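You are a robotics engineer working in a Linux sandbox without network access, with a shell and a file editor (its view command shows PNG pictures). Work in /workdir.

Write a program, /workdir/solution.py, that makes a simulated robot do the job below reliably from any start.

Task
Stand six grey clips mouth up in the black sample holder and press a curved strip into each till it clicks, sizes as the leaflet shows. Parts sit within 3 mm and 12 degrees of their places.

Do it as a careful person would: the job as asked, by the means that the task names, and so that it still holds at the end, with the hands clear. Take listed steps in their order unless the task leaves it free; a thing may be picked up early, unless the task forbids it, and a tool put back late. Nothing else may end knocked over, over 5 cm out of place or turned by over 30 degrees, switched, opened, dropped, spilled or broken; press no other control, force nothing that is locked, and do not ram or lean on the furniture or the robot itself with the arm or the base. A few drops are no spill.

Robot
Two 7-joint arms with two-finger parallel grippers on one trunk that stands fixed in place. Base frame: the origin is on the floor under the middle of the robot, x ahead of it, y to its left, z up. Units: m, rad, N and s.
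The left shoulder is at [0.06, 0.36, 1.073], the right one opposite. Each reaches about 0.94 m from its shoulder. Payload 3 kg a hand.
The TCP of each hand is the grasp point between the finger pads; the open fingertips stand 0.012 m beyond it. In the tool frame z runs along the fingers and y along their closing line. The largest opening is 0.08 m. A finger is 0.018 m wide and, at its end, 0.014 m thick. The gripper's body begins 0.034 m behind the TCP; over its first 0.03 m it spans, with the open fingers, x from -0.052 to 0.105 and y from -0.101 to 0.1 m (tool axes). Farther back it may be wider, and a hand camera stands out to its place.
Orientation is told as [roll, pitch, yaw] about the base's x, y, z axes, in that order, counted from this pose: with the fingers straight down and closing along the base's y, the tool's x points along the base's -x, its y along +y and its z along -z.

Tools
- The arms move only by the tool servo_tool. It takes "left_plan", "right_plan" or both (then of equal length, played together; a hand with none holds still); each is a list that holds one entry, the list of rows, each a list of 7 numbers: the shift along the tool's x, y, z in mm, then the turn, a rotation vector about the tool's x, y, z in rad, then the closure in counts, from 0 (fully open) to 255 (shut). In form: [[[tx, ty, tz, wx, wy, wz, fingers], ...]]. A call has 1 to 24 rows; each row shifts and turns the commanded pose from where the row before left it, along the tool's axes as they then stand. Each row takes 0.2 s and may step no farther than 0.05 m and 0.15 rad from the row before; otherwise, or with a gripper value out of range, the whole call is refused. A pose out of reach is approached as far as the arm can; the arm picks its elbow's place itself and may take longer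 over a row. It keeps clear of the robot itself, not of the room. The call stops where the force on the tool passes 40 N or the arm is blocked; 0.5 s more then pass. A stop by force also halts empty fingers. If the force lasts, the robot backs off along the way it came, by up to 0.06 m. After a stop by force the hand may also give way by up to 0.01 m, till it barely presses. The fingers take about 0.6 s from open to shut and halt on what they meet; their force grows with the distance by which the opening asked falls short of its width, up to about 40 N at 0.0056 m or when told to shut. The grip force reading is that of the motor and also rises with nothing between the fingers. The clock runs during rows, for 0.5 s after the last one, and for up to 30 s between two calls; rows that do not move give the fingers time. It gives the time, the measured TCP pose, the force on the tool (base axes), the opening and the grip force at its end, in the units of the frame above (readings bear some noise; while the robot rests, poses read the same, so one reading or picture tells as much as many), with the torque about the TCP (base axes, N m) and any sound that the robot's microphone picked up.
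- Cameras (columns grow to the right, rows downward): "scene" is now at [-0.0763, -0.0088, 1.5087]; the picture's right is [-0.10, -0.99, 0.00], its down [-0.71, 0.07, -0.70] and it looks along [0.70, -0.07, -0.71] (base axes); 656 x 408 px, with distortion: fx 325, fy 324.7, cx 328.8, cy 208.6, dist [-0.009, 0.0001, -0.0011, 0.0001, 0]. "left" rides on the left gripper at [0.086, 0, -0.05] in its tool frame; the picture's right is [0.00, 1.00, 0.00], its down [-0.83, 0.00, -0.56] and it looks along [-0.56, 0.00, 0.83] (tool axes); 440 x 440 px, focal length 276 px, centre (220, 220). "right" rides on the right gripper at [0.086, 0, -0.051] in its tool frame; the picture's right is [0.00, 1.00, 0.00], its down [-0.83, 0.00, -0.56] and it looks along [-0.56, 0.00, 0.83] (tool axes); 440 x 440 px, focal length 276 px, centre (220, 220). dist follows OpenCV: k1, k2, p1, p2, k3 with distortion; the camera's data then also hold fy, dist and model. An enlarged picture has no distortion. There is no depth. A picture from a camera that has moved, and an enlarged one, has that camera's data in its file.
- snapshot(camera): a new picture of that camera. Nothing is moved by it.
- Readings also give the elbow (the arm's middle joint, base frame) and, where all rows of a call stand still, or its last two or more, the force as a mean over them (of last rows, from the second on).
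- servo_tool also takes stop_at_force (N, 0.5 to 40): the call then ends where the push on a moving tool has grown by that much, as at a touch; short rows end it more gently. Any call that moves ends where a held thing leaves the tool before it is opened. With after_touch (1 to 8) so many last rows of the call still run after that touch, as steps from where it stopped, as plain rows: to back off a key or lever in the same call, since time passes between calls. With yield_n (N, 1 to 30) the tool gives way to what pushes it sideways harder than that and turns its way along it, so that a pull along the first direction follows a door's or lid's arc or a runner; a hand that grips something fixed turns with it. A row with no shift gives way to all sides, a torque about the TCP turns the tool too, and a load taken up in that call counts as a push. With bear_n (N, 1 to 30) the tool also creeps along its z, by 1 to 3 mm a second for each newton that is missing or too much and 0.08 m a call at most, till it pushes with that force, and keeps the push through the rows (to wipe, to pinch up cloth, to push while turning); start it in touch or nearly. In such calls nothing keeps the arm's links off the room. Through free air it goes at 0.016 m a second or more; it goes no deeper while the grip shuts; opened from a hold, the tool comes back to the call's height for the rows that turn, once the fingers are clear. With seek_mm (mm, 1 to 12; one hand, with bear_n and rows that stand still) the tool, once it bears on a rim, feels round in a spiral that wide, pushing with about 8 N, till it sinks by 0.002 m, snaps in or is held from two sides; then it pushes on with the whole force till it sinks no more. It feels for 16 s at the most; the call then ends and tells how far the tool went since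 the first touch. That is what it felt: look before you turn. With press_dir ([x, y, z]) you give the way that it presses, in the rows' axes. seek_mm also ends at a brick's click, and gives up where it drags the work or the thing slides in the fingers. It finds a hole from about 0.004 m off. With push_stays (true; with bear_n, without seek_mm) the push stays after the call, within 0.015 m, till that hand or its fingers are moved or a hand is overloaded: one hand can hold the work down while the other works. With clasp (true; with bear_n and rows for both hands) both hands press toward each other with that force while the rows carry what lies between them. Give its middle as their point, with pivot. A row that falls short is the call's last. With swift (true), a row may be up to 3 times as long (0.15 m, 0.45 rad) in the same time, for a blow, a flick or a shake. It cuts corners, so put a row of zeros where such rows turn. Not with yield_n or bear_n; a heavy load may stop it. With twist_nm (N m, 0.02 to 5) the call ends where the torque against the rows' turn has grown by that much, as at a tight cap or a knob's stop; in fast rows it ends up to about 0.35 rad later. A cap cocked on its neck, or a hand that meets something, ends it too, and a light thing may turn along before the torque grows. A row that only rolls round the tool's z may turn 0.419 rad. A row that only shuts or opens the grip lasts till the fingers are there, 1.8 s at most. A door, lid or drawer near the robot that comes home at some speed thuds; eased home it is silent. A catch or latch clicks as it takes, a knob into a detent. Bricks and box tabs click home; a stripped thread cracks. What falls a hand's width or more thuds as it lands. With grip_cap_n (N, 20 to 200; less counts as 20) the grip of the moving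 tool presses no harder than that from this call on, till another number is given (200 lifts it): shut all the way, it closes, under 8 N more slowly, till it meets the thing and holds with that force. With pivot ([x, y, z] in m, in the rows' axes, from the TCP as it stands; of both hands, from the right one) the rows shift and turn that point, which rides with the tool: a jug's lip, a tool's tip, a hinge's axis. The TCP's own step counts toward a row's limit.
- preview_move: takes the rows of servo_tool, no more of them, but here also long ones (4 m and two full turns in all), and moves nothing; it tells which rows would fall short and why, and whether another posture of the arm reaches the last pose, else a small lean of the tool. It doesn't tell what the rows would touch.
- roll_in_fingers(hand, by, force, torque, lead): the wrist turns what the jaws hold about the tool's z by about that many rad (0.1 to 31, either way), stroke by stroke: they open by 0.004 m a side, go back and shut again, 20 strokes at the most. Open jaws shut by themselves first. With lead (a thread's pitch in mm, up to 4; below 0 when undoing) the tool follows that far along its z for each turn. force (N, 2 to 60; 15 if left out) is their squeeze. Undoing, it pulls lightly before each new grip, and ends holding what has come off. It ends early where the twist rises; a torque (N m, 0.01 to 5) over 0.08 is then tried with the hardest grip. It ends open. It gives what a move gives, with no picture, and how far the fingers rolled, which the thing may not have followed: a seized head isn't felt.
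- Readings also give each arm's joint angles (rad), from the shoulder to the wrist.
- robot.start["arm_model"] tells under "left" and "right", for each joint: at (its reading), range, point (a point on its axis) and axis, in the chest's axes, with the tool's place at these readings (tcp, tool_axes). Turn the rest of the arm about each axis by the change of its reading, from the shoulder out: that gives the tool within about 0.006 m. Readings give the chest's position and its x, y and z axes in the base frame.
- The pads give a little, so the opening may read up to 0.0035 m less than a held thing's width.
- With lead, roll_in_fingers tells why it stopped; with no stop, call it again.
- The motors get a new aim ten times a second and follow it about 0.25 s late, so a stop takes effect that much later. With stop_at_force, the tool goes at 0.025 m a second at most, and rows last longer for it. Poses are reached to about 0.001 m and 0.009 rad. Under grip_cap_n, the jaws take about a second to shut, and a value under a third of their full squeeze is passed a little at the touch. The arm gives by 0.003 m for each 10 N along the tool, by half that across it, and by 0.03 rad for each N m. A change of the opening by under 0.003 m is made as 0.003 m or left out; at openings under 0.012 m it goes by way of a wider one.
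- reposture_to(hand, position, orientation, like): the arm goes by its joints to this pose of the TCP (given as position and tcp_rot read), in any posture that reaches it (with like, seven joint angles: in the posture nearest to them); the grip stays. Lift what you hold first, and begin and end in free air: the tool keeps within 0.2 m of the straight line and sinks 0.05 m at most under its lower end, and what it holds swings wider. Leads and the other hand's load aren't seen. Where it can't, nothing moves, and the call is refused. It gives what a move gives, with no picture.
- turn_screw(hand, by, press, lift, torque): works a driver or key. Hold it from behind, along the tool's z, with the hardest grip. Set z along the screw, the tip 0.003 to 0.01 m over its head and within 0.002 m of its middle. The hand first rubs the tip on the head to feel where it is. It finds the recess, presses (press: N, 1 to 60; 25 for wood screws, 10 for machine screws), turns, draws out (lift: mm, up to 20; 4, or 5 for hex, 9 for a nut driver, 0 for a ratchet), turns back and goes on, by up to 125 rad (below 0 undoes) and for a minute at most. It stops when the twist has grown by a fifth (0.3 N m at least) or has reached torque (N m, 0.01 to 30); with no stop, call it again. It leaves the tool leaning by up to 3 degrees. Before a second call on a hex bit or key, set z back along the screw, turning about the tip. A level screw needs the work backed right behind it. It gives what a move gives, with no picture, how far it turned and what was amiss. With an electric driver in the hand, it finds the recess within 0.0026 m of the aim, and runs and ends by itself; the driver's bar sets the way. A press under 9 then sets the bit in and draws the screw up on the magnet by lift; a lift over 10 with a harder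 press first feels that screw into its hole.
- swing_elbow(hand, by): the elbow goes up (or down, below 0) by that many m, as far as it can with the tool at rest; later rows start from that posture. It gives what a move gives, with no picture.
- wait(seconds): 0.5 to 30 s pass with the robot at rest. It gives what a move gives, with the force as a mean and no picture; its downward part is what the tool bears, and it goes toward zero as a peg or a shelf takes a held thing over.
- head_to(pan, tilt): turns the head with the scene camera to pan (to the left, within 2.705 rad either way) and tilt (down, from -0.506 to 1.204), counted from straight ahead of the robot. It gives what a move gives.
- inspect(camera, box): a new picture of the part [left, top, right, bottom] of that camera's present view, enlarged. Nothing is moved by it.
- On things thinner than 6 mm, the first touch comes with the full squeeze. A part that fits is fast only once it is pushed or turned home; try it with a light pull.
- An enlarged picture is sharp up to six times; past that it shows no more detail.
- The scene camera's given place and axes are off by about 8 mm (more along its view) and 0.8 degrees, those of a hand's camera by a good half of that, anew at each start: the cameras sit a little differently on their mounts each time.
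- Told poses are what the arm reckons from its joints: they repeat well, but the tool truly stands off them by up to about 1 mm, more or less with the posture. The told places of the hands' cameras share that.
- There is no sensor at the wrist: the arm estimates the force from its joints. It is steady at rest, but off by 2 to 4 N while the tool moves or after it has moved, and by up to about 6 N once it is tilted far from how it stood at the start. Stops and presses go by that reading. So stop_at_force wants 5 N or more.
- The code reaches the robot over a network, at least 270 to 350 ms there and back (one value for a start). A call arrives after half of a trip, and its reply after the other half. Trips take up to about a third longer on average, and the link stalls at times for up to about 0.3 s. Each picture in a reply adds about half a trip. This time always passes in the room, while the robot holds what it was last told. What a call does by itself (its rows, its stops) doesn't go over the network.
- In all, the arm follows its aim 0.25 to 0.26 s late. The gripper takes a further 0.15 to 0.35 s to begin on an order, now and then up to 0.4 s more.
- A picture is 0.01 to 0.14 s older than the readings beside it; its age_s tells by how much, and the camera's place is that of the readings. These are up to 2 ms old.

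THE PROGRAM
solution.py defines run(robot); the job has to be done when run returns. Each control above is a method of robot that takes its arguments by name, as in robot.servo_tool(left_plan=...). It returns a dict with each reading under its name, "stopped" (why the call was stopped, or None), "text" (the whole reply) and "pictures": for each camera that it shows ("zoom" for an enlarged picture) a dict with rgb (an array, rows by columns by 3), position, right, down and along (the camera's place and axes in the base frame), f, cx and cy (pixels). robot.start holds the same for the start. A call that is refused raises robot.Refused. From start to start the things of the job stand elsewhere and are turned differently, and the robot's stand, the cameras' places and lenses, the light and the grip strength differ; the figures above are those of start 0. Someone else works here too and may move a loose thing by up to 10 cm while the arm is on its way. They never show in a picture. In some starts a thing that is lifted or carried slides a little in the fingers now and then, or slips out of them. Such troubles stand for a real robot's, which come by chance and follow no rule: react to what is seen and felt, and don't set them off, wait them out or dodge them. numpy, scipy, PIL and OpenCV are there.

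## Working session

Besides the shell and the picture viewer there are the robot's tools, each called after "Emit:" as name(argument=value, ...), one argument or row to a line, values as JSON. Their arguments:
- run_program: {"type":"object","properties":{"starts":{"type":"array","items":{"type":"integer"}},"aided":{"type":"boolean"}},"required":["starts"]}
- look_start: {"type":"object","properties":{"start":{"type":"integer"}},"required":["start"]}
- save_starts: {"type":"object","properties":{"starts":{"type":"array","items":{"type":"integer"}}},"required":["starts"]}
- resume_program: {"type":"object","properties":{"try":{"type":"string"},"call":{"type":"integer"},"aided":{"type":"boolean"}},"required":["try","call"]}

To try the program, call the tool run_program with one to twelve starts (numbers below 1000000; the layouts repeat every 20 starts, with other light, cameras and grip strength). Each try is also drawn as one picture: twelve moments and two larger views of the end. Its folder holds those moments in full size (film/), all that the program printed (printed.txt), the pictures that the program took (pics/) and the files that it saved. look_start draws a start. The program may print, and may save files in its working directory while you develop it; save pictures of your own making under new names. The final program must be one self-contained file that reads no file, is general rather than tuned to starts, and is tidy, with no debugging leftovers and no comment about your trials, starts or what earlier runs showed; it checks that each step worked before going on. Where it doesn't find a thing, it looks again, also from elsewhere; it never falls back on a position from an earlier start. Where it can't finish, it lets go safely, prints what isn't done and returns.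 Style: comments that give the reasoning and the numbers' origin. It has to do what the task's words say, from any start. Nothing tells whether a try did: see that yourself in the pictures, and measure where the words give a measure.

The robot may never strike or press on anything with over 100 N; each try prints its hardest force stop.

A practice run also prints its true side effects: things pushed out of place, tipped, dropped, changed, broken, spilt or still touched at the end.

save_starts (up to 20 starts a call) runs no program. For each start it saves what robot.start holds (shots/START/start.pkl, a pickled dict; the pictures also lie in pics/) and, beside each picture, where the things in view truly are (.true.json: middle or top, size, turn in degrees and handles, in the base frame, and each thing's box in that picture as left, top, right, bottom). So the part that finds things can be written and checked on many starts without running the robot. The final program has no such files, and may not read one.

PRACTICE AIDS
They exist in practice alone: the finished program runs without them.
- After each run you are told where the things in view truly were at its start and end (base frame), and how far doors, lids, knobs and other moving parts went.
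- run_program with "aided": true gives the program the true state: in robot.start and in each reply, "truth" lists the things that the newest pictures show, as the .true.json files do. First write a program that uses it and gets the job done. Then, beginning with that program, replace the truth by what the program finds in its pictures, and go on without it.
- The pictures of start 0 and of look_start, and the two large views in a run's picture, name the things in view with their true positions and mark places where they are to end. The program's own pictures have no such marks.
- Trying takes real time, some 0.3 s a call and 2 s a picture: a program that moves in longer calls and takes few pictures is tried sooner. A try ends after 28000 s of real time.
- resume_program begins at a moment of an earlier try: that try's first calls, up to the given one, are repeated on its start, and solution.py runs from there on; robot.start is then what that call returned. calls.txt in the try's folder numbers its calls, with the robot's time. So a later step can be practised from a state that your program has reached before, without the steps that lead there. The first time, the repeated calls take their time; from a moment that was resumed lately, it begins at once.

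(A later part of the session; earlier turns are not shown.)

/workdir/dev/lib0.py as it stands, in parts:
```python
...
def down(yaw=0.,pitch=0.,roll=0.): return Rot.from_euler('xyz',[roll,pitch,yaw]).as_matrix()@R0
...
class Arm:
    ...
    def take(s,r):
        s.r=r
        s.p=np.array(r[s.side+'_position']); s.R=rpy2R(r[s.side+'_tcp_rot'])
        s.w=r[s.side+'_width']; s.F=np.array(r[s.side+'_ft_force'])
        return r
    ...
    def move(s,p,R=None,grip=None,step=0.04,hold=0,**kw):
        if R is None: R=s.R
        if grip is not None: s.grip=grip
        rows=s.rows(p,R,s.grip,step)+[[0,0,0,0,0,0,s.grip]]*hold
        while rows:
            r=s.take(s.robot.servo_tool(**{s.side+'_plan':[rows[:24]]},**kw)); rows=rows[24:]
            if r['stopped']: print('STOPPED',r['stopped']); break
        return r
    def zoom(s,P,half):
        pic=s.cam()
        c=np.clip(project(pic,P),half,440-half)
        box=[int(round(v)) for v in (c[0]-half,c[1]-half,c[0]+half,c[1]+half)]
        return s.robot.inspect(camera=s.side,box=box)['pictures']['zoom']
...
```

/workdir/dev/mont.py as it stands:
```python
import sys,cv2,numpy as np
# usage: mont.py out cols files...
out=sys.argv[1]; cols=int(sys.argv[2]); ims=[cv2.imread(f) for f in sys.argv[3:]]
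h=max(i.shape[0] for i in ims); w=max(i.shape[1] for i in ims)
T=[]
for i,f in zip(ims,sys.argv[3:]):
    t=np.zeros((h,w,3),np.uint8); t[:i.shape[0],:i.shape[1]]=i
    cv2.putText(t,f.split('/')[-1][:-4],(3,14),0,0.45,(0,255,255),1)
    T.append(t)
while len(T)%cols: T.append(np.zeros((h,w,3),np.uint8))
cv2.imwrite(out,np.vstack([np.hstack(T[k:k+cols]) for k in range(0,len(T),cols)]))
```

View /workdir/pics/m.png

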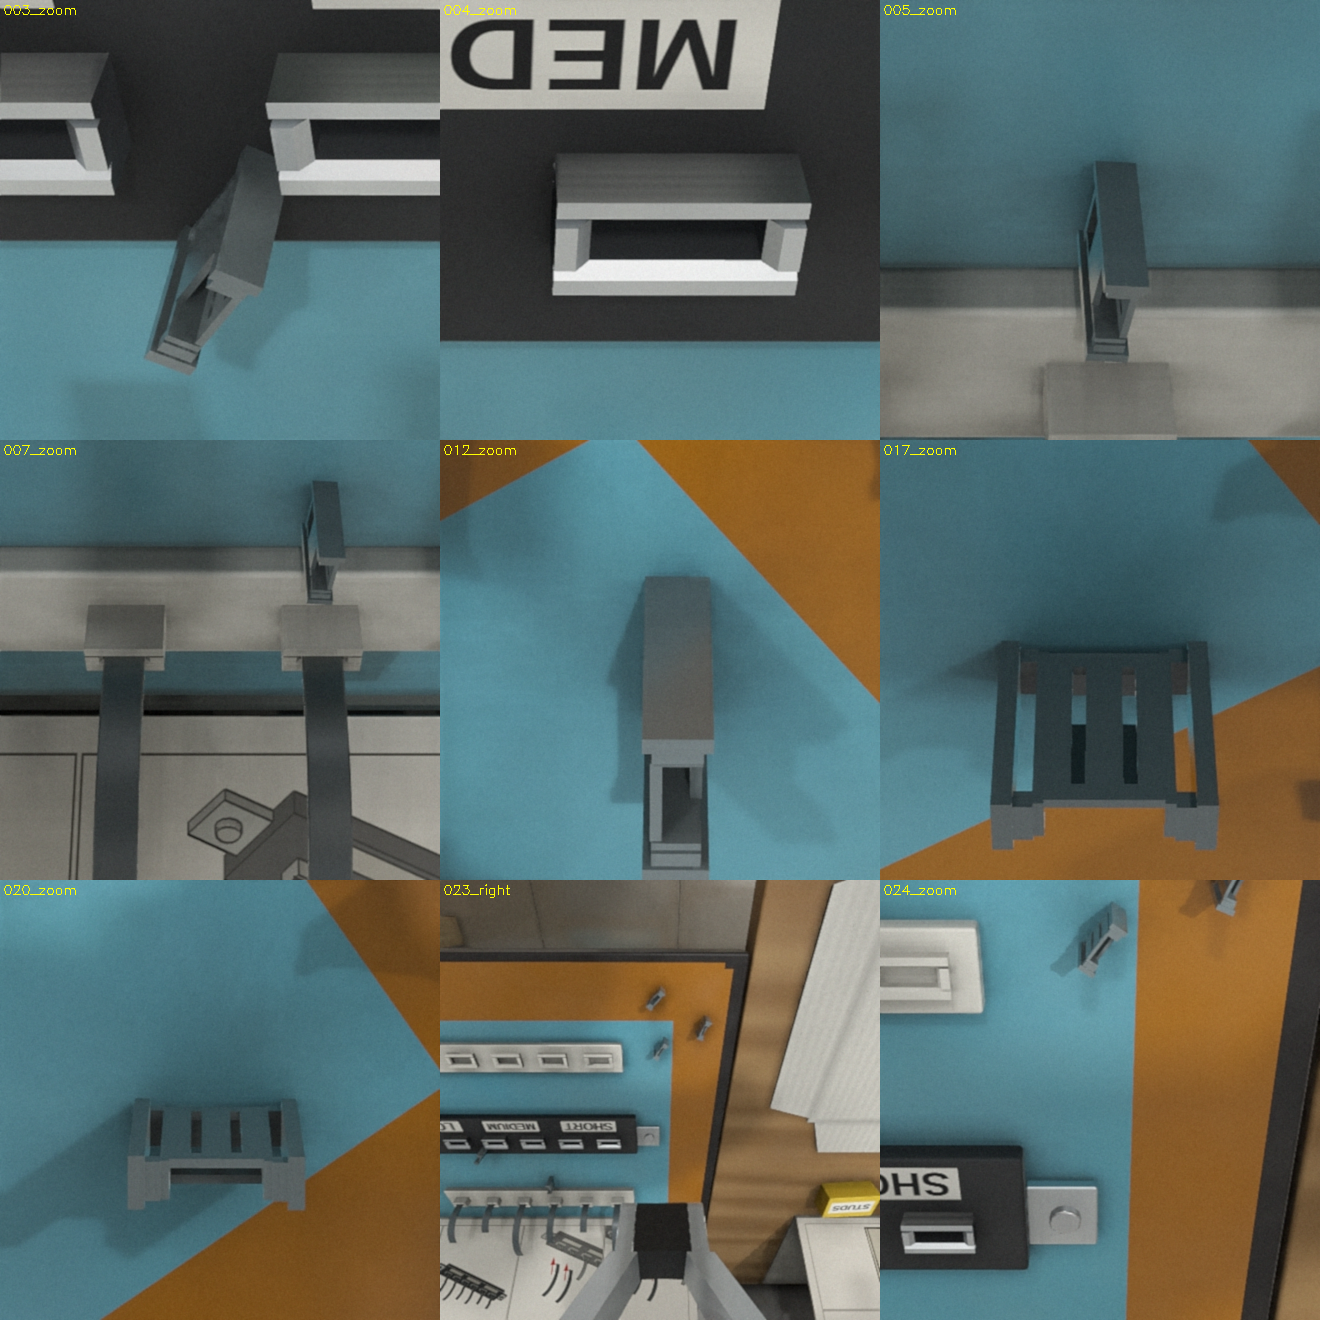

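View /workdir/pics/m2.png

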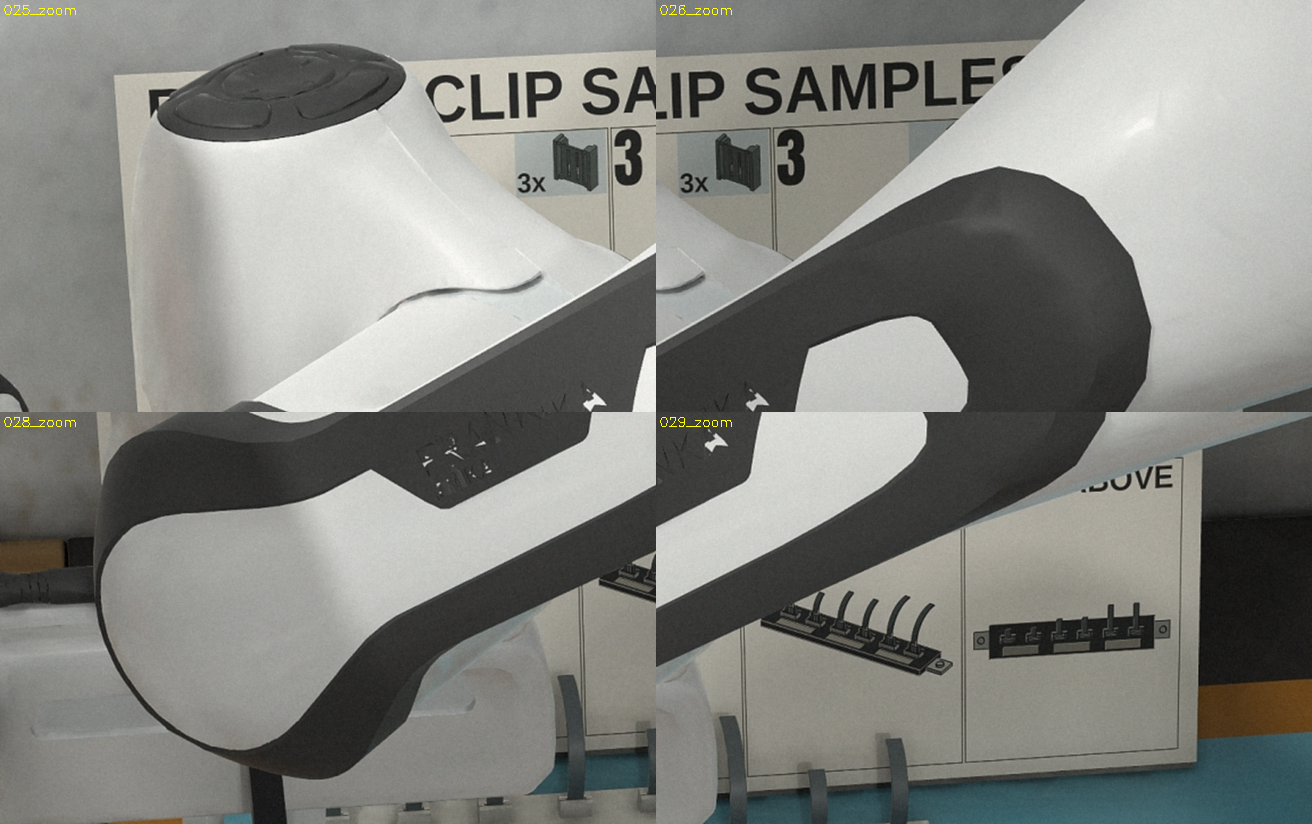

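```bash
cd /workdir; cat > dev/e2.py <<'E'
def run(robot):
    A=Arm(robot,'right')
    L=Arm(robot,'left')
    C=np.array([0.77,-0.33,0.747])
    A.move([0.70,-0.33,0.90],down())
    log=[]
    def rec(name,pic,arm):
        log.append(dict(name=name,pic=pic,p=arm.p,R=arm.R,truth=arm.r.get('truth')))
    # leaflet from near
    for y in (-0.12,-0.2,-0.28,-0.35):
        for z in (0.93,0.84):
            A.move([0.80,y,z],down(0,np.radians(-35)))
            rec('leaf',robot.snapshot(camera='right')['pictures']['right'],A)
            rec('leafz',robot.inspect(camera='right',box=[110,20,330,240])['pictures']['zoom'],A)
    A.move([0.70,-0.2,0.90],down())
    C=np.array([0.577,-0.065,0.747])
    for yaw in (138-270,138-180,138-90):
        A.move(C+[0,0,0.08],down(np.radians(yaw)))
        for pit,off in ((0,[-0.02,0,0.028]),(-20,[-0.0,0,0.032]),(34,[0.04,0,0.045])):
            R=down(np.radians(yaw),np.radians(pit))
            A.move(C+Rot.from_euler('z',np.radians(yaw)).apply(off),R)
            rec('clip',A.zoom(C,37),A)
        A.move(C+[0,0,0.08],down(np.radians(yaw)))
    pickle.dump(log,open('log.pkl','wb'))
    print(A.r['truth'])
E
cat dev/lib0.py dev/e2.py > solution.py
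```

```text
(no output)
```

Emit:
run_program(
  starts=[0],
  aided=true,
)

```text
start 0: the program ran to its end; ended at 65 s after 50 calls; force stops 0; side effects: none; picture: runs/006_start0/film.png
truly, at the start (base frame, m): upright grey clip middle [0.615, -0.061, 0.747], turned -35.0 degrees; upright grey clip middle [0.778, -0.183, 0.747], turned 175.0 degrees; upright grey clip middle [0.77, -0.33, 0.747], turned 154.0 degrees; upright grey clip middle [0.723, -0.235, 0.755], turned 146.0 degrees; upright grey clip middle [0.599, -0.03, 0.747], turned -23.0 degrees; upright grey clip middle [0.577, -0.065, 0.747], turned 138.0 degrees; short sample strip middle [0.812, -0.254, 0.762], turned -90.0 degrees; short sample strip middle [0.812, -0.146, 0.762], turned -90.0 degrees; medium sample strip middle [0.817, -0.29, 0.765], turned -90.0 degrees; medium sample strip middle [0.817, -0.182, 0.765], turned -90.0 degrees; long sample strip middle [0.825, -0.11, 0.768], turned -90.0 degrees; long sample strip middle [0.825, -0.218, 0.768], turned -90.0 degrees; white sample box right lid wing middle [0.48, 0.152, 0.741], turned to 0.0 degrees (shut 90.0, open 0.0); white sample box lid middle [0.595, 0.155, 0.741], turned to 0.0 degrees (shut 90.0, open 0.0); white sample box lid flap middle [0.595, 0.059, 0.741], turned to 0.0 degrees (shut 90.0, open 0.0); white sample box right back ear middle [0.47, 0.256, 0.741], turned to 0.0 degrees (shut 90.0, open 0.0)
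truly, at the end (base frame, m): upright grey clip middle [0.615, -0.061, 0.747], turned -35.0 degrees; upright grey clip middle [0.778, -0.183, 0.747], turned 175.0 degrees; upright grey clip middle [0.723, -0.235, 0.755], turned 146.0 degrees; upright grey clip middle [0.599, -0.03, 0.747], turned -23.0 degrees; upright grey clip middle [0.577, -0.065, 0.747], turned 138.0 degrees; short sample strip middle [0.812, -0.254, 0.762], turned -90.0 degrees; short sample strip middle [0.812, -0.146, 0.762], turned -90.0 degrees; medium sample strip middle [0.817, -0.182, 0.765], turned -90.0 degrees; long sample strip middle [0.825, -0.11, 0.768], turned -90.0 degrees; long sample strip middle [0.825, -0.218, 0.768], turned -90.0 degrees; white sample box lid flap middle [0.595, 0.059, 0.741], turned to 0.0 degrees (shut 90.0, open 0.0); white sample box lid middle [0.595, 0.155, 0.741], turned to 0.0 degrees (shut 90.0, open 0.0); white sample box right lid wing middle [0.48, 0.152, 0.741], turned to 0.0 degrees (shut 90.0, open 0.0); white sample box left lid wing middle [0.71, 0.152, 0.741], turned to 0.0 degrees (shut 90.0, open 0.0); yellow packet middle [0.8, 0.152, 0.75], turned -85.0 degrees; white sample box back wall middle [0.595, 0.256, 0.741], turned to -0.0 degrees (shut 90.0, open 0.0)
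truly, parts that move: white sample box right lid wing turns from 90 (shut) to 0 (open) degrees: 0 at the start, 0 to 0 on the way, 0 at the end; white sample box lid turns from 90 (shut) to 0 (open) degrees: 0 at the start, 0 to 0 on the way, 0 at the end; white sample box lid flap turns from 90 (shut) to 0 (open) degrees: 0 at the start, 0 to 0 on the way, 0 at the end; white sample box right back ear turns from 90 (shut) to 0 (open) degrees: 0 at the start, 0 to 0 on the way, 0 at the end; white sample box left lid wing turns from 90 (shut) to 0 (open) degrees: 0 at the start, 0 to 0 on the way, 0 at the end; white sample box back wall turns from 90 (shut) to 0 (open) degrees: -0 at the start, -0 to -0 on the way, -0 at the end
pright grey clip', 'centre': [0.778, -0.183, 0.747], 'size': [0.014, 0.004, 0.014], 'yaw': 175.0, 'tilt': 0, 'foot_top_z': [0.74, 0.754]}, {'name': 'upright grey clip', 'centre': [0.77, -0.33, 0.747], 'size': [0.014, 0.004, 0.014], 'yaw': 154.0, 'tilt': 0, 'foot_top_z': [0.74, 0.754]}, {'name': 'upright grey clip', 'centre': [0.723, -0.235, 0.755], 'size': [0.014, 0.004, 0.014], 'yaw': 146.0, 'tilt': 0, 'foot_top_z': [0.748, 0.762]}, {'name': 'upright grey clip', 'centre': [0.599, -0.03, 0.747], 'size': [0.014, 0.004, 0.014], 'yaw': -23.0, 'tilt': 0, 'foot_top_z': [0.74, 0.754]}, {'name': 'upright grey clip', 'centre': [0.577, -0.065, 0.747], 'size': [0.014, 0.004, 0.014], 'yaw': 138.0, 'tilt': 0, 'foot_top_z': [0.74, 0.754]}, {'name': 'short sample strip', 'centre': [0.812, -0.254, 0.762], 'size': [0.007, 0.014, 0.033], 'yaw': -90.0, 'tilt': 3, 'foot_top_z': [0.745, 0.779]}, {'name': 'short sample strip', 'centre': [0.812, -0.146, 0.762], 'size': [0.007, 0.014, 0.033], 'yaw': -90.0, 'tilt': 3, 'foot_top_z': [0.745, 0.779]}, {'name': 'medium sample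 strip', 'centre': [0.817, -0.29, 0.765], 'size': [0.007, 0.024, 0.04], 'yaw': -90.0, 'tilt': 3, 'foot_top_z': [0.745, 0.786]}, {'name': 'medium sample strip', 'centre': [0.817, -0.182, 0.765], 'size': [0.007, 0.024, 0.04], 'yaw': -90.0, 'tilt': 3, 'foot_top_z': [0.745, 0.786]}, {'name': 'long sample strip', 'centre': [0.825, -0.11, 0.768], 'size': [0.007, 0.039, 0.047], 'yaw': -90.0, 'tilt': 3, 'foot_top_z': [0.744, 0.793]}, {'name': 'long sample strip', 'centre': [0.825, -0.218, 0.768], 'size': [0.007, 0.039, 0.047], 'yaw': -90.0, 'tilt': 3, 'foot_top_z': [0.744, 0.793]}, {'name': 'white sample box lid flap', 'centre': [0.595, 0.059, 0.741], 'handles': [[0.595, 0.047, 0.741]], 'moves': 'turns', 'axis': [-1.0, 0.0, 0.0], 'pivot': [0.595, 0.079, 0.741], 'now': 0.0, 'shut_open': [90.0, 0.0]}, {'name': 'white sample box lid', 'centre': [0.595, 0.155, 0.741], 'moves': 'turns', 'axis': [-1.0, 0.0, 0.0], 'pivot': [0.595, 0.232, 0.741], 'now': 0.0, 'shut_open': [90.0, 0.0]}, {'name': 'white sample box right lid wing', 'centre': [0.48, 0.152, 0.741], 'handles': [[0.466, 0.141, 0.741]], 'moves': 'turns', 'axis': [0.0, 1.0, 0.0], 'pivot': [0.498, 0.155, 0.741], 'now': 0.0, 'shut_open': [90.0, 0.0]}, {'name': 'white sample box left lid wing', 'centre': [0.71, 0.152, 0.741], 'handles': [[0.724, 0.141, 0.741]], 'moves': 'turns', 'axis': [0.0, -1.0, 0.0], 'pivot': [0.692, 0.155, 0.741], 'now': 0.0, 'shut_open': [90.0, 0.0]}]
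```

```bash
cd /workdir; ls runs/006_start0/; python3 dev/mont.py pics/m.png 3 $(ls runs/006_start0/pics/*.png | tail -n 9);  python3 - <<'E'
import pickle,cv2,numpy as np
L=pickle.load(open('runs/006_start0/log.pkl','rb'))
z=[cv2.rotate(l['pic']['rgb'],cv2.ROTATE_180)[...,::-1] for l in L if l['name']=='leaf']
cv2.imwrite('pics/m2.png',np.vstack([np.hstack(z[0::2]),np.hstack(z[1::2])]))
E
```

```text
calls.txt
film
film.png
log.pkl
pics
printed.txt
solution.py
```

View /workdir/pics/m.png

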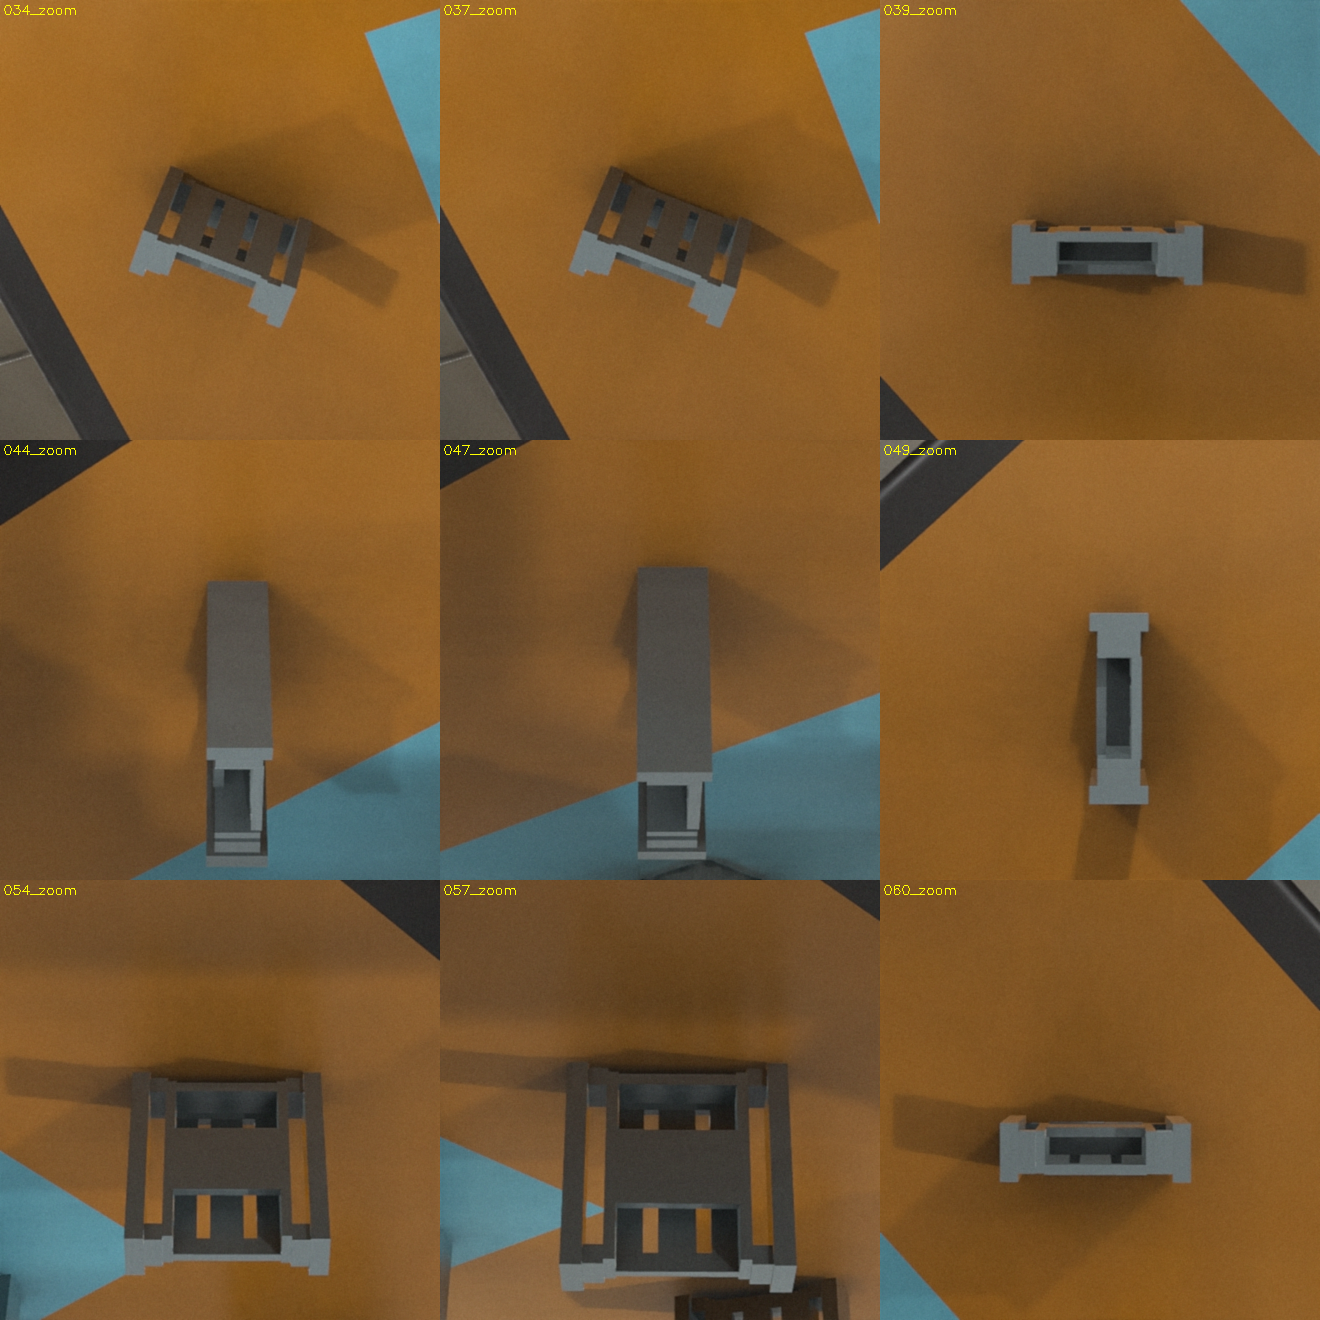

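View /workdir/pics/m2.png

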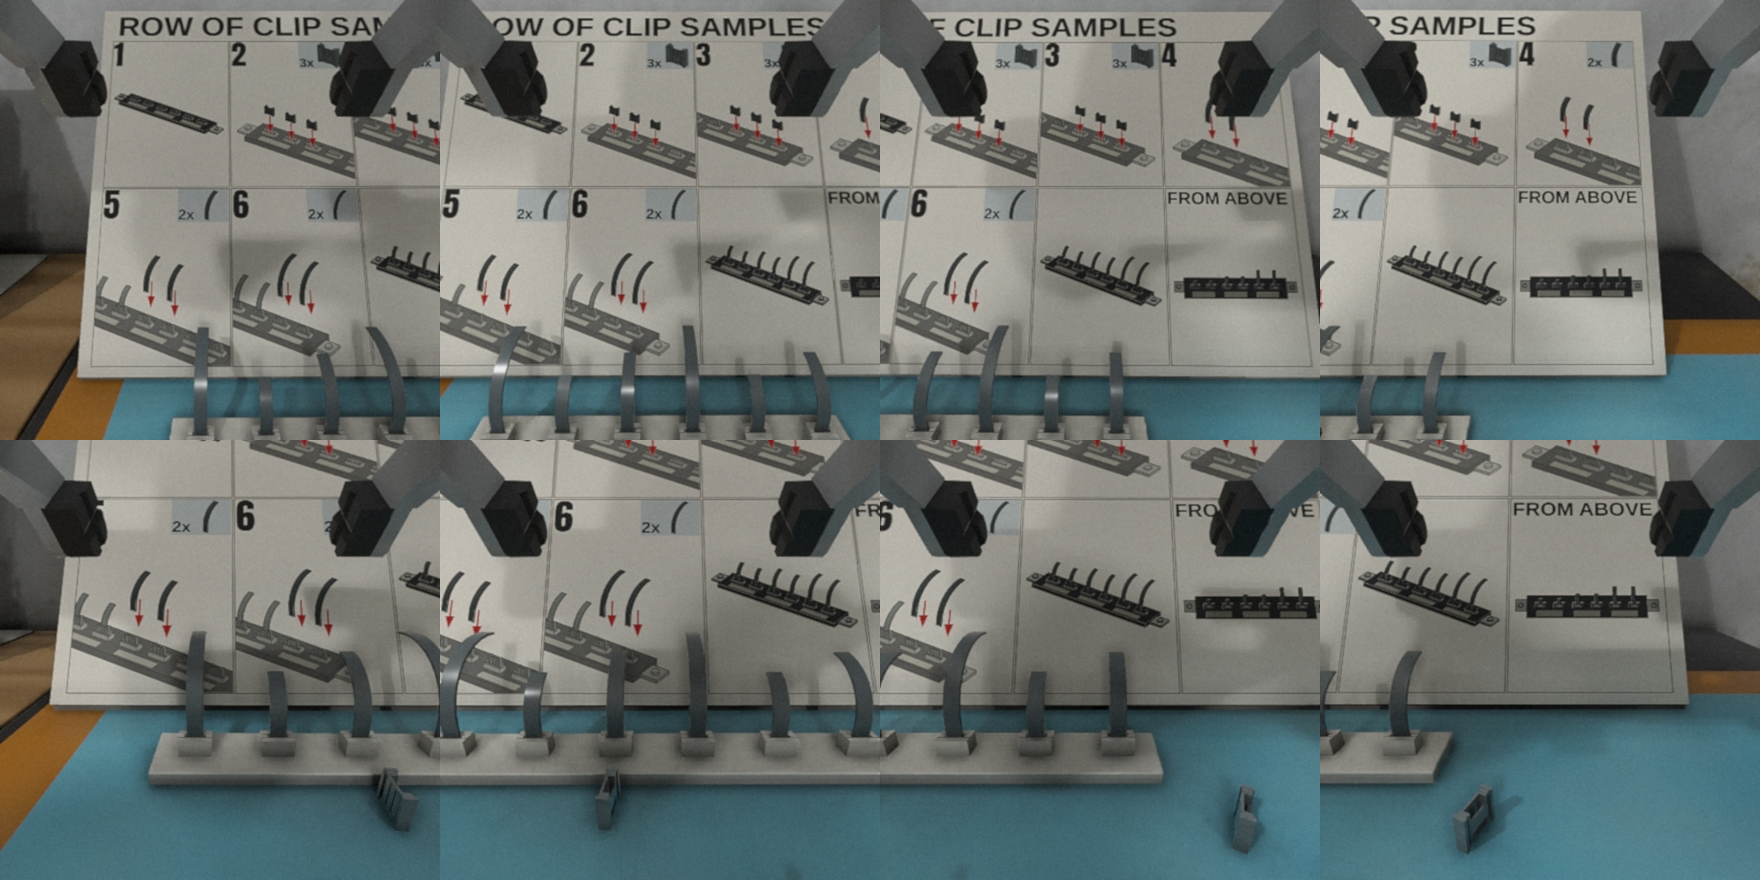

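```bash
cd /workdir; cat > dev/e3.py <<'E'
def run(robot):
    A=Arm(robot,'right')
    L=Arm(robot,'left')
    log=[]
    def rec(name,pic,arm):
        log.append(dict(name=name,pic=pic,p=arm.p,R=arm.R,pr=A.p,Rr=A.R,w=A.w))
    L.move([0.5,0.12,1.06],down(np.radians(-90),np.radians(-56)))
    L.move([0.5,0.12,1.06],down(np.radians(-90),np.radians(-56)))
    for yaw,g in ((0,0),(90,0),(90,215),(180,215)):
        A.move([0.5,-0.15,0.98],down(np.radians(yaw)),grip=g)
        A.move([0.5,-0.15,0.98],down(np.radians(yaw)),grip=g)
        rec('hand',robot.snapshot(camera='left')['pictures']['left'],L)
        rec('handz',L.zoom(A.p+[0,0,0.04],100),L)
        rec('handzz',L.zoom(A.p+[0,0,0.01],40),L)
    A.move([0.5,-0.25,0.98],down(np.radians(90)),grip=0)
    A.move([0.6,-0.25,0.9],down(0),grip=0)
    L.move([0.45,0.3,1.06],down())
    # leaflet
    for P,tc in (([0.97,-0.21,0.925],[0.80,-0.2,0.95]),([0.985,-0.24,0.955],[0.80,-0.22,0.97]),([0.91,-0.27,0.82],[0.8,-0.27,0.86]),([0.91,-0.35,0.82],[0.8,-0.35,0.86])):
        A.move(tc,down(0,np.radians(-35)))
        rec('leaf',A.zoom(P,50),A)
    A.move([0.7,-0.2,0.82],down(0))
    # small steps
    def step(d,n=1,hold=0):
        r=A.take(robot.servo_tool(right_plan=[[[d[0]/n,d[1]/n,d[2]/n,0,0,0,0]]*n+[[0]*7]*hold]))
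        print(d,n,hold,r['time'],np.round((A.p-[0.7,-0.2,0.82])*1000,1),r['right_tcp_rot'],r['right_ft_force'])
    for i in range(3): step([0,0,0])
    for i in range(6): step([0.3,0,0])
    for i in range(6): step([-0.3,0,0])
    for i in range(6): step([0,0.3,0])
    for i in range(6): step([0,-0.3,0],1,3)
    for i in range(3): step([0,0,10]); step([0,0,-10])
    for i in range(3): step([0,0,10],5,3); step([0,0,-10],5,3)
    pickle.dump(log,open('log.pkl','wb'))
E
cat dev/lib0.py dev/e3.py > solution.py
```

```text
(no output)
```

Emit:
run_program(
  starts=[0],
)

```text
start 0: the program ran to its end; ended at 101 s after 73 calls; force stops 0; side effects: none; picture: runs/007_start0/film.png
truly, at the start (base frame, m): upright grey clip middle [0.615, -0.061, 0.747], turned -35.0 degrees; upright grey clip middle [0.778, -0.183, 0.747], turned 175.0 degrees; upright grey clip middle [0.77, -0.33, 0.747], turned 154.0 degrees; upright grey clip middle [0.723, -0.235, 0.755], turned 146.0 degrees; upright grey clip middle [0.599, -0.03, 0.747], turned -23.0 degrees; upright grey clip middle [0.577, -0.065, 0.747], turned 138.0 degrees; short sample strip middle [0.812, -0.254, 0.762], turned -90.0 degrees; short sample strip middle [0.812, -0.146, 0.762], turned -90.0 degrees; medium sample strip middle [0.817, -0.29, 0.765], turned -90.0 degrees; medium sample strip middle [0.817, -0.182, 0.765], turned -90.0 degrees; long sample strip middle [0.825, -0.11, 0.768], turned -90.0 degrees; long sample strip middle [0.825, -0.218, 0.768], turned -90.0 degrees; white sample box right lid wing middle [0.48, 0.152, 0.741], turned to 0.0 degrees (shut 90.0, open 0.0); white sample box lid middle [0.595, 0.155, 0.741], turned to 0.0 degrees (shut 90.0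, open 0.0); white sample box lid flap middle [0.595, 0.059, 0.741], turned to 0.0 degrees (shut 90.0, open 0.0); white sample box right back ear middle [0.47, 0.256, 0.741], turned to 0.0 degrees (shut 90.0, open 0.0)
truly, at the end (base frame, m): upright grey clip middle [0.778, -0.183, 0.747], turned 175.0 degrees; upright grey clip middle [0.77, -0.33, 0.747], turned 154.0 degrees; upright grey clip middle [0.723, -0.235, 0.755], turned 146.0 degrees; short sample strip middle [0.812, -0.254, 0.762], turned -90.0 degrees; short sample strip middle [0.812, -0.146, 0.762], turned -90.0 degrees; medium sample strip middle [0.817, -0.29, 0.765], turned -90.0 degrees; medium sample strip middle [0.817, -0.182, 0.765], turned -90.0 degrees; long sample strip middle [0.825, -0.11, 0.768], turned -90.0 degrees; long sample strip middle [0.825, -0.218, 0.768], turned -90.0 degrees; leaflet middle [0.944, -0.23, 0.873], turned -90.0 degrees; white sample box lid flap middle [0.595, 0.059, 0.741], turned to 0.0 degrees (shut 90.0, open 0.0); white sample box right back ear middle [0.47, 0.256, 0.741], turned to 0.0 degrees (shut 90.0, open 0.0); white sample box right side middle [0.469, 0.362, 0.741], turned to 0.0 degrees (shut 90.0, open 0.0); white sample box right lid wing middle [0.48, 0.152, 0.741], turned to 0.0 degrees (shut 90.0, open 0.0); white sample box back wall middle [0.595, 0.256, 0.741], turned to -0.0 degrees (shut 90.0, open 0.0); white sample box middle [0.595, 0.362, 0.741], turned -180.0 degrees
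truly, parts that move: white sample box right lid wing turns from 90 (shut) to 0 (open) degrees: 0 at the start, 0 to 0 on the way, 0 at the end; white sample box lid turns from 90 (shut) to 0 (open) degrees: 0 at the start, 0 to 0 on the way, 0 at the end; white sample box lid flap turns from 90 (shut) to 0 (open) degrees: 0 at the start, 0 to 0 on the way, 0 at the end; white sample box right back ear turns from 90 (shut) to 0 (open) degrees: 0 at the start, 0 to 0 on the way, 0 at the end; white sample box back wall turns from 90 (shut) to 0 (open) degrees: -0 at the start, -0 to -0 on the way, -0 at the end; white sample box left lid wing turns from 90 (shut) to 0 (open) degrees: 0 at the start, 0 to 0 on the way, 0 at the end; white sample box right side turns from 90 (shut) to 0 (open) degrees: 0 at the start, 0 to 0 on the way, 0 at the end
] 1 0 54.0 [-0.4 -0.1  0.5] [-0.005, 0.0, -0.005] [1.7, 0.9, -0.4]
[0.3, 0, 0] 1 0 55.2 [-0.4 -0.1  0.4] [-0.005, 0.0, -0.005] [1.8, 0.9, -0.2]
[0.3, 0, 0] 1 0 56.3 [-0.3 -0.1  0.5] [-0.005, 0.0, -0.005] [1.7, 0.9, -0.2]
[-0.3, 0, 0] 1 0 57.3 [-0.3 -0.1  0.5] [-0.005, 0.0, -0.005] [1.6, 0.9, -0.3]
[-0.3, 0, 0] 1 0 58.5 [-0.3 -0.1  0.5] [-0.005, 0.0, -0.005] [1.8, 0.9, -0.3]
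[-0.3, 0, 0] 1 0 59.7 [-0.3 -0.1  0.5] [-0.005, 0.0, -0.005] [1.8, 0.9, -0.3]
[-0.3, 0, 0] 1 0 60.8 [ 0.7 -0.2  0.4] [-0.005, 0.0, -0.005] [1.5, 0.3, -0.1]
[-0.3, 0, 0] 1 0 61.8 [ 0.7 -0.2  0.5] [-0.005, 0.0, -0.005] [1.5, 0.5, 0.0]
[-0.3, 0, 0] 1 0 63.0 [ 0.7 -0.2  0.5] [-0.005, 0.0, -0.005] [1.5, 0.4, 0.0]
[0, 0.3, 0] 1 0 64.1 [ 0.7 -0.2  0.5] [-0.005, 0.0, -0.005] [1.5, 0.4, -0.1]
[0, 0.3, 0] 1 0 65.1 [0.8 0.9 0.4] [-0.005, 0.0, -0.005] [1.2, -0.1, 0.4]
[0, 0.3, 0] 1 0 66.2 [0.8 0.8 0.4] [-0.005, 0.0, -0.005] [1.2, -0.1, 0.3]
[0, 0.3, 0] 1 0 67.3 [0.8 0.8 0.4] [-0.005, 0.0, -0.005] [1.2, -0.1, 0.4]
[0, 0.3, 0] 1 0 68.4 [1.  2.  0.6] [-0.005, 0.0, -0.005] [0.4, -0.4, -0.9]
[0, 0.3, 0] 1 0 69.5 [1.  1.9 0.6] [-0.005, 0.0, -0.005] [0.5, -0.5, -0.9]
[0, -0.3, 0] 1 3 71.2 [1.  1.9 0.6] [-0.005, 0.0, -0.005] [0.5, -0.5, -0.9]
[0, -0.3, 0] 1 3 72.9 [1.  1.9 0.6] [-0.005, 0.0, -0.005] [0.3, -0.5, -0.8]
[0, -0.3, 0] 1 3 74.6 [0.8 0.7 0.4] [-0.005, 0.0, -0.005] [-0.2, 0.5, -0.1]
[0, -0.3, 0] 1 3 76.3 [0.8 0.7 0.4] [-0.005, 0.0, -0.005] [-0.1, 0.4, -0.2]
[0, -0.3, 0] 1 3 78.0 [0.8 0.7 0.4] [-0.005, 0.0, -0.005] [-0.1, 0.4, 0.0]
[0, -0.3, 0] 1 3 79.8 [ 0.7 -0.2  0.5] [-0.005, 0.0, -0.005] [0.0, 0.8, -0.3]
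[0, 0, 10] 1 0 80.8 [ 0.5 -0.1 -9.3] [-0.005, 0.0, -0.005] [1.0, 1.9, -0.2]
[0, 0, -10] 1 0 82.0 [ 0.2 -0.6  0. ] [-0.005, 0.0, -0.005] [1.5, 0.8, -0.7]
[0, 0, 10] 1 0 83.1 [ 0.8 -0.1 -9.7] [-0.005, 0.0, -0.005] [-0.5, 1.0, 1.6]
[0, 0, -10] 1 0 84.2 [ 0.8 -0.2  0. ] [-0.005, 0.0, -0.005] [0.7, -0.1, -1.9]
[0, 0, 10] 1 0 85.2 [ 1.   0.3 -9.2] [-0.005, 0.0, -0.005] [0.8, 2.1, 0.1]
[0, 0, -10] 1 0 86.3 [1.  0.3 0.4] [-0.005, 0.0, -0.005] [0.0, 0.3, -1.5]
[0, 0, 10] 5 3 88.7 [ 0.9  0.2 -9.1] [-0.005, 0.0, -0.005] [0.5, 1.1, 0.3]
[0, 0, -10] 5 3 91.2 [0.8 0.3 0.5] [-0.005, 0.0, -0.005] [-0.2, 0.3, -0.3]
[0, 0, 10] 5 3 93.8 [ 0.8  0.2 -9.5] [-0.005, 0.0, -0.005] [0.2, -0.3, 0.9]
[0, 0, -10] 5 3 96.2 [0.7 0.2 0.2] [-0.005, 0.0, -0.005] [0.9, 0.3, -0.6]
[0, 0, 10] 5 3 98.7 [ 0.8  0.2 -9.3] [-0.005, 0.0, -0.005] [1.1, 1.2, -0.4]
[0, 0, -10] 5 3 101.2 [0.9 0.  0. ] [-0.005, 0.0, -0.005] [0.8, 0.8, -1.4]
```

```bash
cd /workdir; head -8 runs/007_start0/printed.txt; python3 - <<'E'
import pickle,cv2,numpy as np
L=pickle.load(open('runs/007_start0/log.pkl','rb'))
g=lambda n:[cv2.rotate(l['pic']['rgb'],cv2.ROTATE_180)[...,::-1] for l in L if l['name']==n]
cv2.imwrite('pics/m.png',np.vstack([np.hstack(g(n)) for n in ('hand','handz','handzz','leaf')]))
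for l in L: print(l['name'],l['p'],l['pr'],l['w'])
E
```

```text
[0, 0, 0] 1 0 47.6 [ 0.7 -0.3  0.3] [-0.005, 0.0, -0.005] [2.2, 1.0, -1.1]
[0, 0, 0] 1 0 48.6 [ 0.7 -0.3  0.3] [-0.005, 0.0, -0.005] [2.1, 1.1, -1.0]
[0, 0, 0] 1 0 49.7 [ 0.7 -0.3  0.3] [-0.005, 0.0, -0.005] [2.3, 0.9, -1.1]
[0.3, 0, 0] 1 0 50.8 [ 0.7 -0.3  0.3] [-0.005, 0.0, -0.005] [2.3, 1.0, -1.0]
[0.3, 0, 0] 1 0 51.9 [ 0.7 -0.3  0.3] [-0.005, 0.0, -0.005] [2.1, 0.9, -1.0]
[0.3, 0, 0] 1 0 52.9 [ 0.7 -0.3  0.3] [-0.005, 0.0, -0.005] [2.2, 1.0, -0.9]
[0.3, 0, 0] 1 0 54.0 [-0.4 -0.1  0.5] [-0.005, 0.0, -0.005] [1.7, 0.9, -0.4]
[0.3, 0, 0] 1 0 55.2 [-0.4 -0.1  0.4] [-0.005, 0.0, -0.005] [1.8, 0.9, -0.2]
hand [0.5003 0.1196 1.059 ] [ 0.5002 -0.1511  0.98  ] 0.0801
handz [0.5003 0.1196 1.059 ] [ 0.5002 -0.1511  0.98  ] 0.0801
handzz [0.5003 0.1196 1.059 ] [ 0.5002 -0.1511  0.98  ] 0.0801
hand [0.5003 0.1196 1.059 ] [ 0.5007 -0.1505  0.9795] 0.0801
handz [0.5003 0.1196 1.059 ] [ 0.5007 -0.1505  0.9795] 0.0801
handzz [0.5003 0.1196 1.059 ] [ 0.5007 -0.1505  0.9795] 0.0801
hand [0.5003 0.1196 1.059 ] [ 0.4994 -0.1506  0.9792] 0.0123
handz [0.5003 0.1196 1.059 ] [ 0.4994 -0.1506  0.9792] 0.0123
handzz [0.5003 0.1196 1.059 ] [ 0.4994 -0.1506  0.9792] 0.0123
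hand [0.5003 0.1196 1.059 ] [ 0.5006 -0.1498  0.9804] 0.0123
handz [0.5003 0.1196 1.059 ] [ 0.5006 -0.1498  0.9804] 0.0123
handzz [0.5003 0.1196 1.059 ] [ 0.5006 -0.1498  0.9804] 0.0123
leaf [ 0.7995 -0.1983  0.9495] [ 0.7995 -0.1983  0.9495] 0.0801
leaf [ 0.8005 -0.2199  0.9687] [ 0.8005 -0.2199  0.9687] 0.0801
leaf [ 0.8002 -0.2699  0.8616] [ 0.8002 -0.2699  0.8616] 0.0801
leaf [ 0.7998 -0.3499  0.8593] [ 0.7998 -0.3499  0.8593] 0.0801
```

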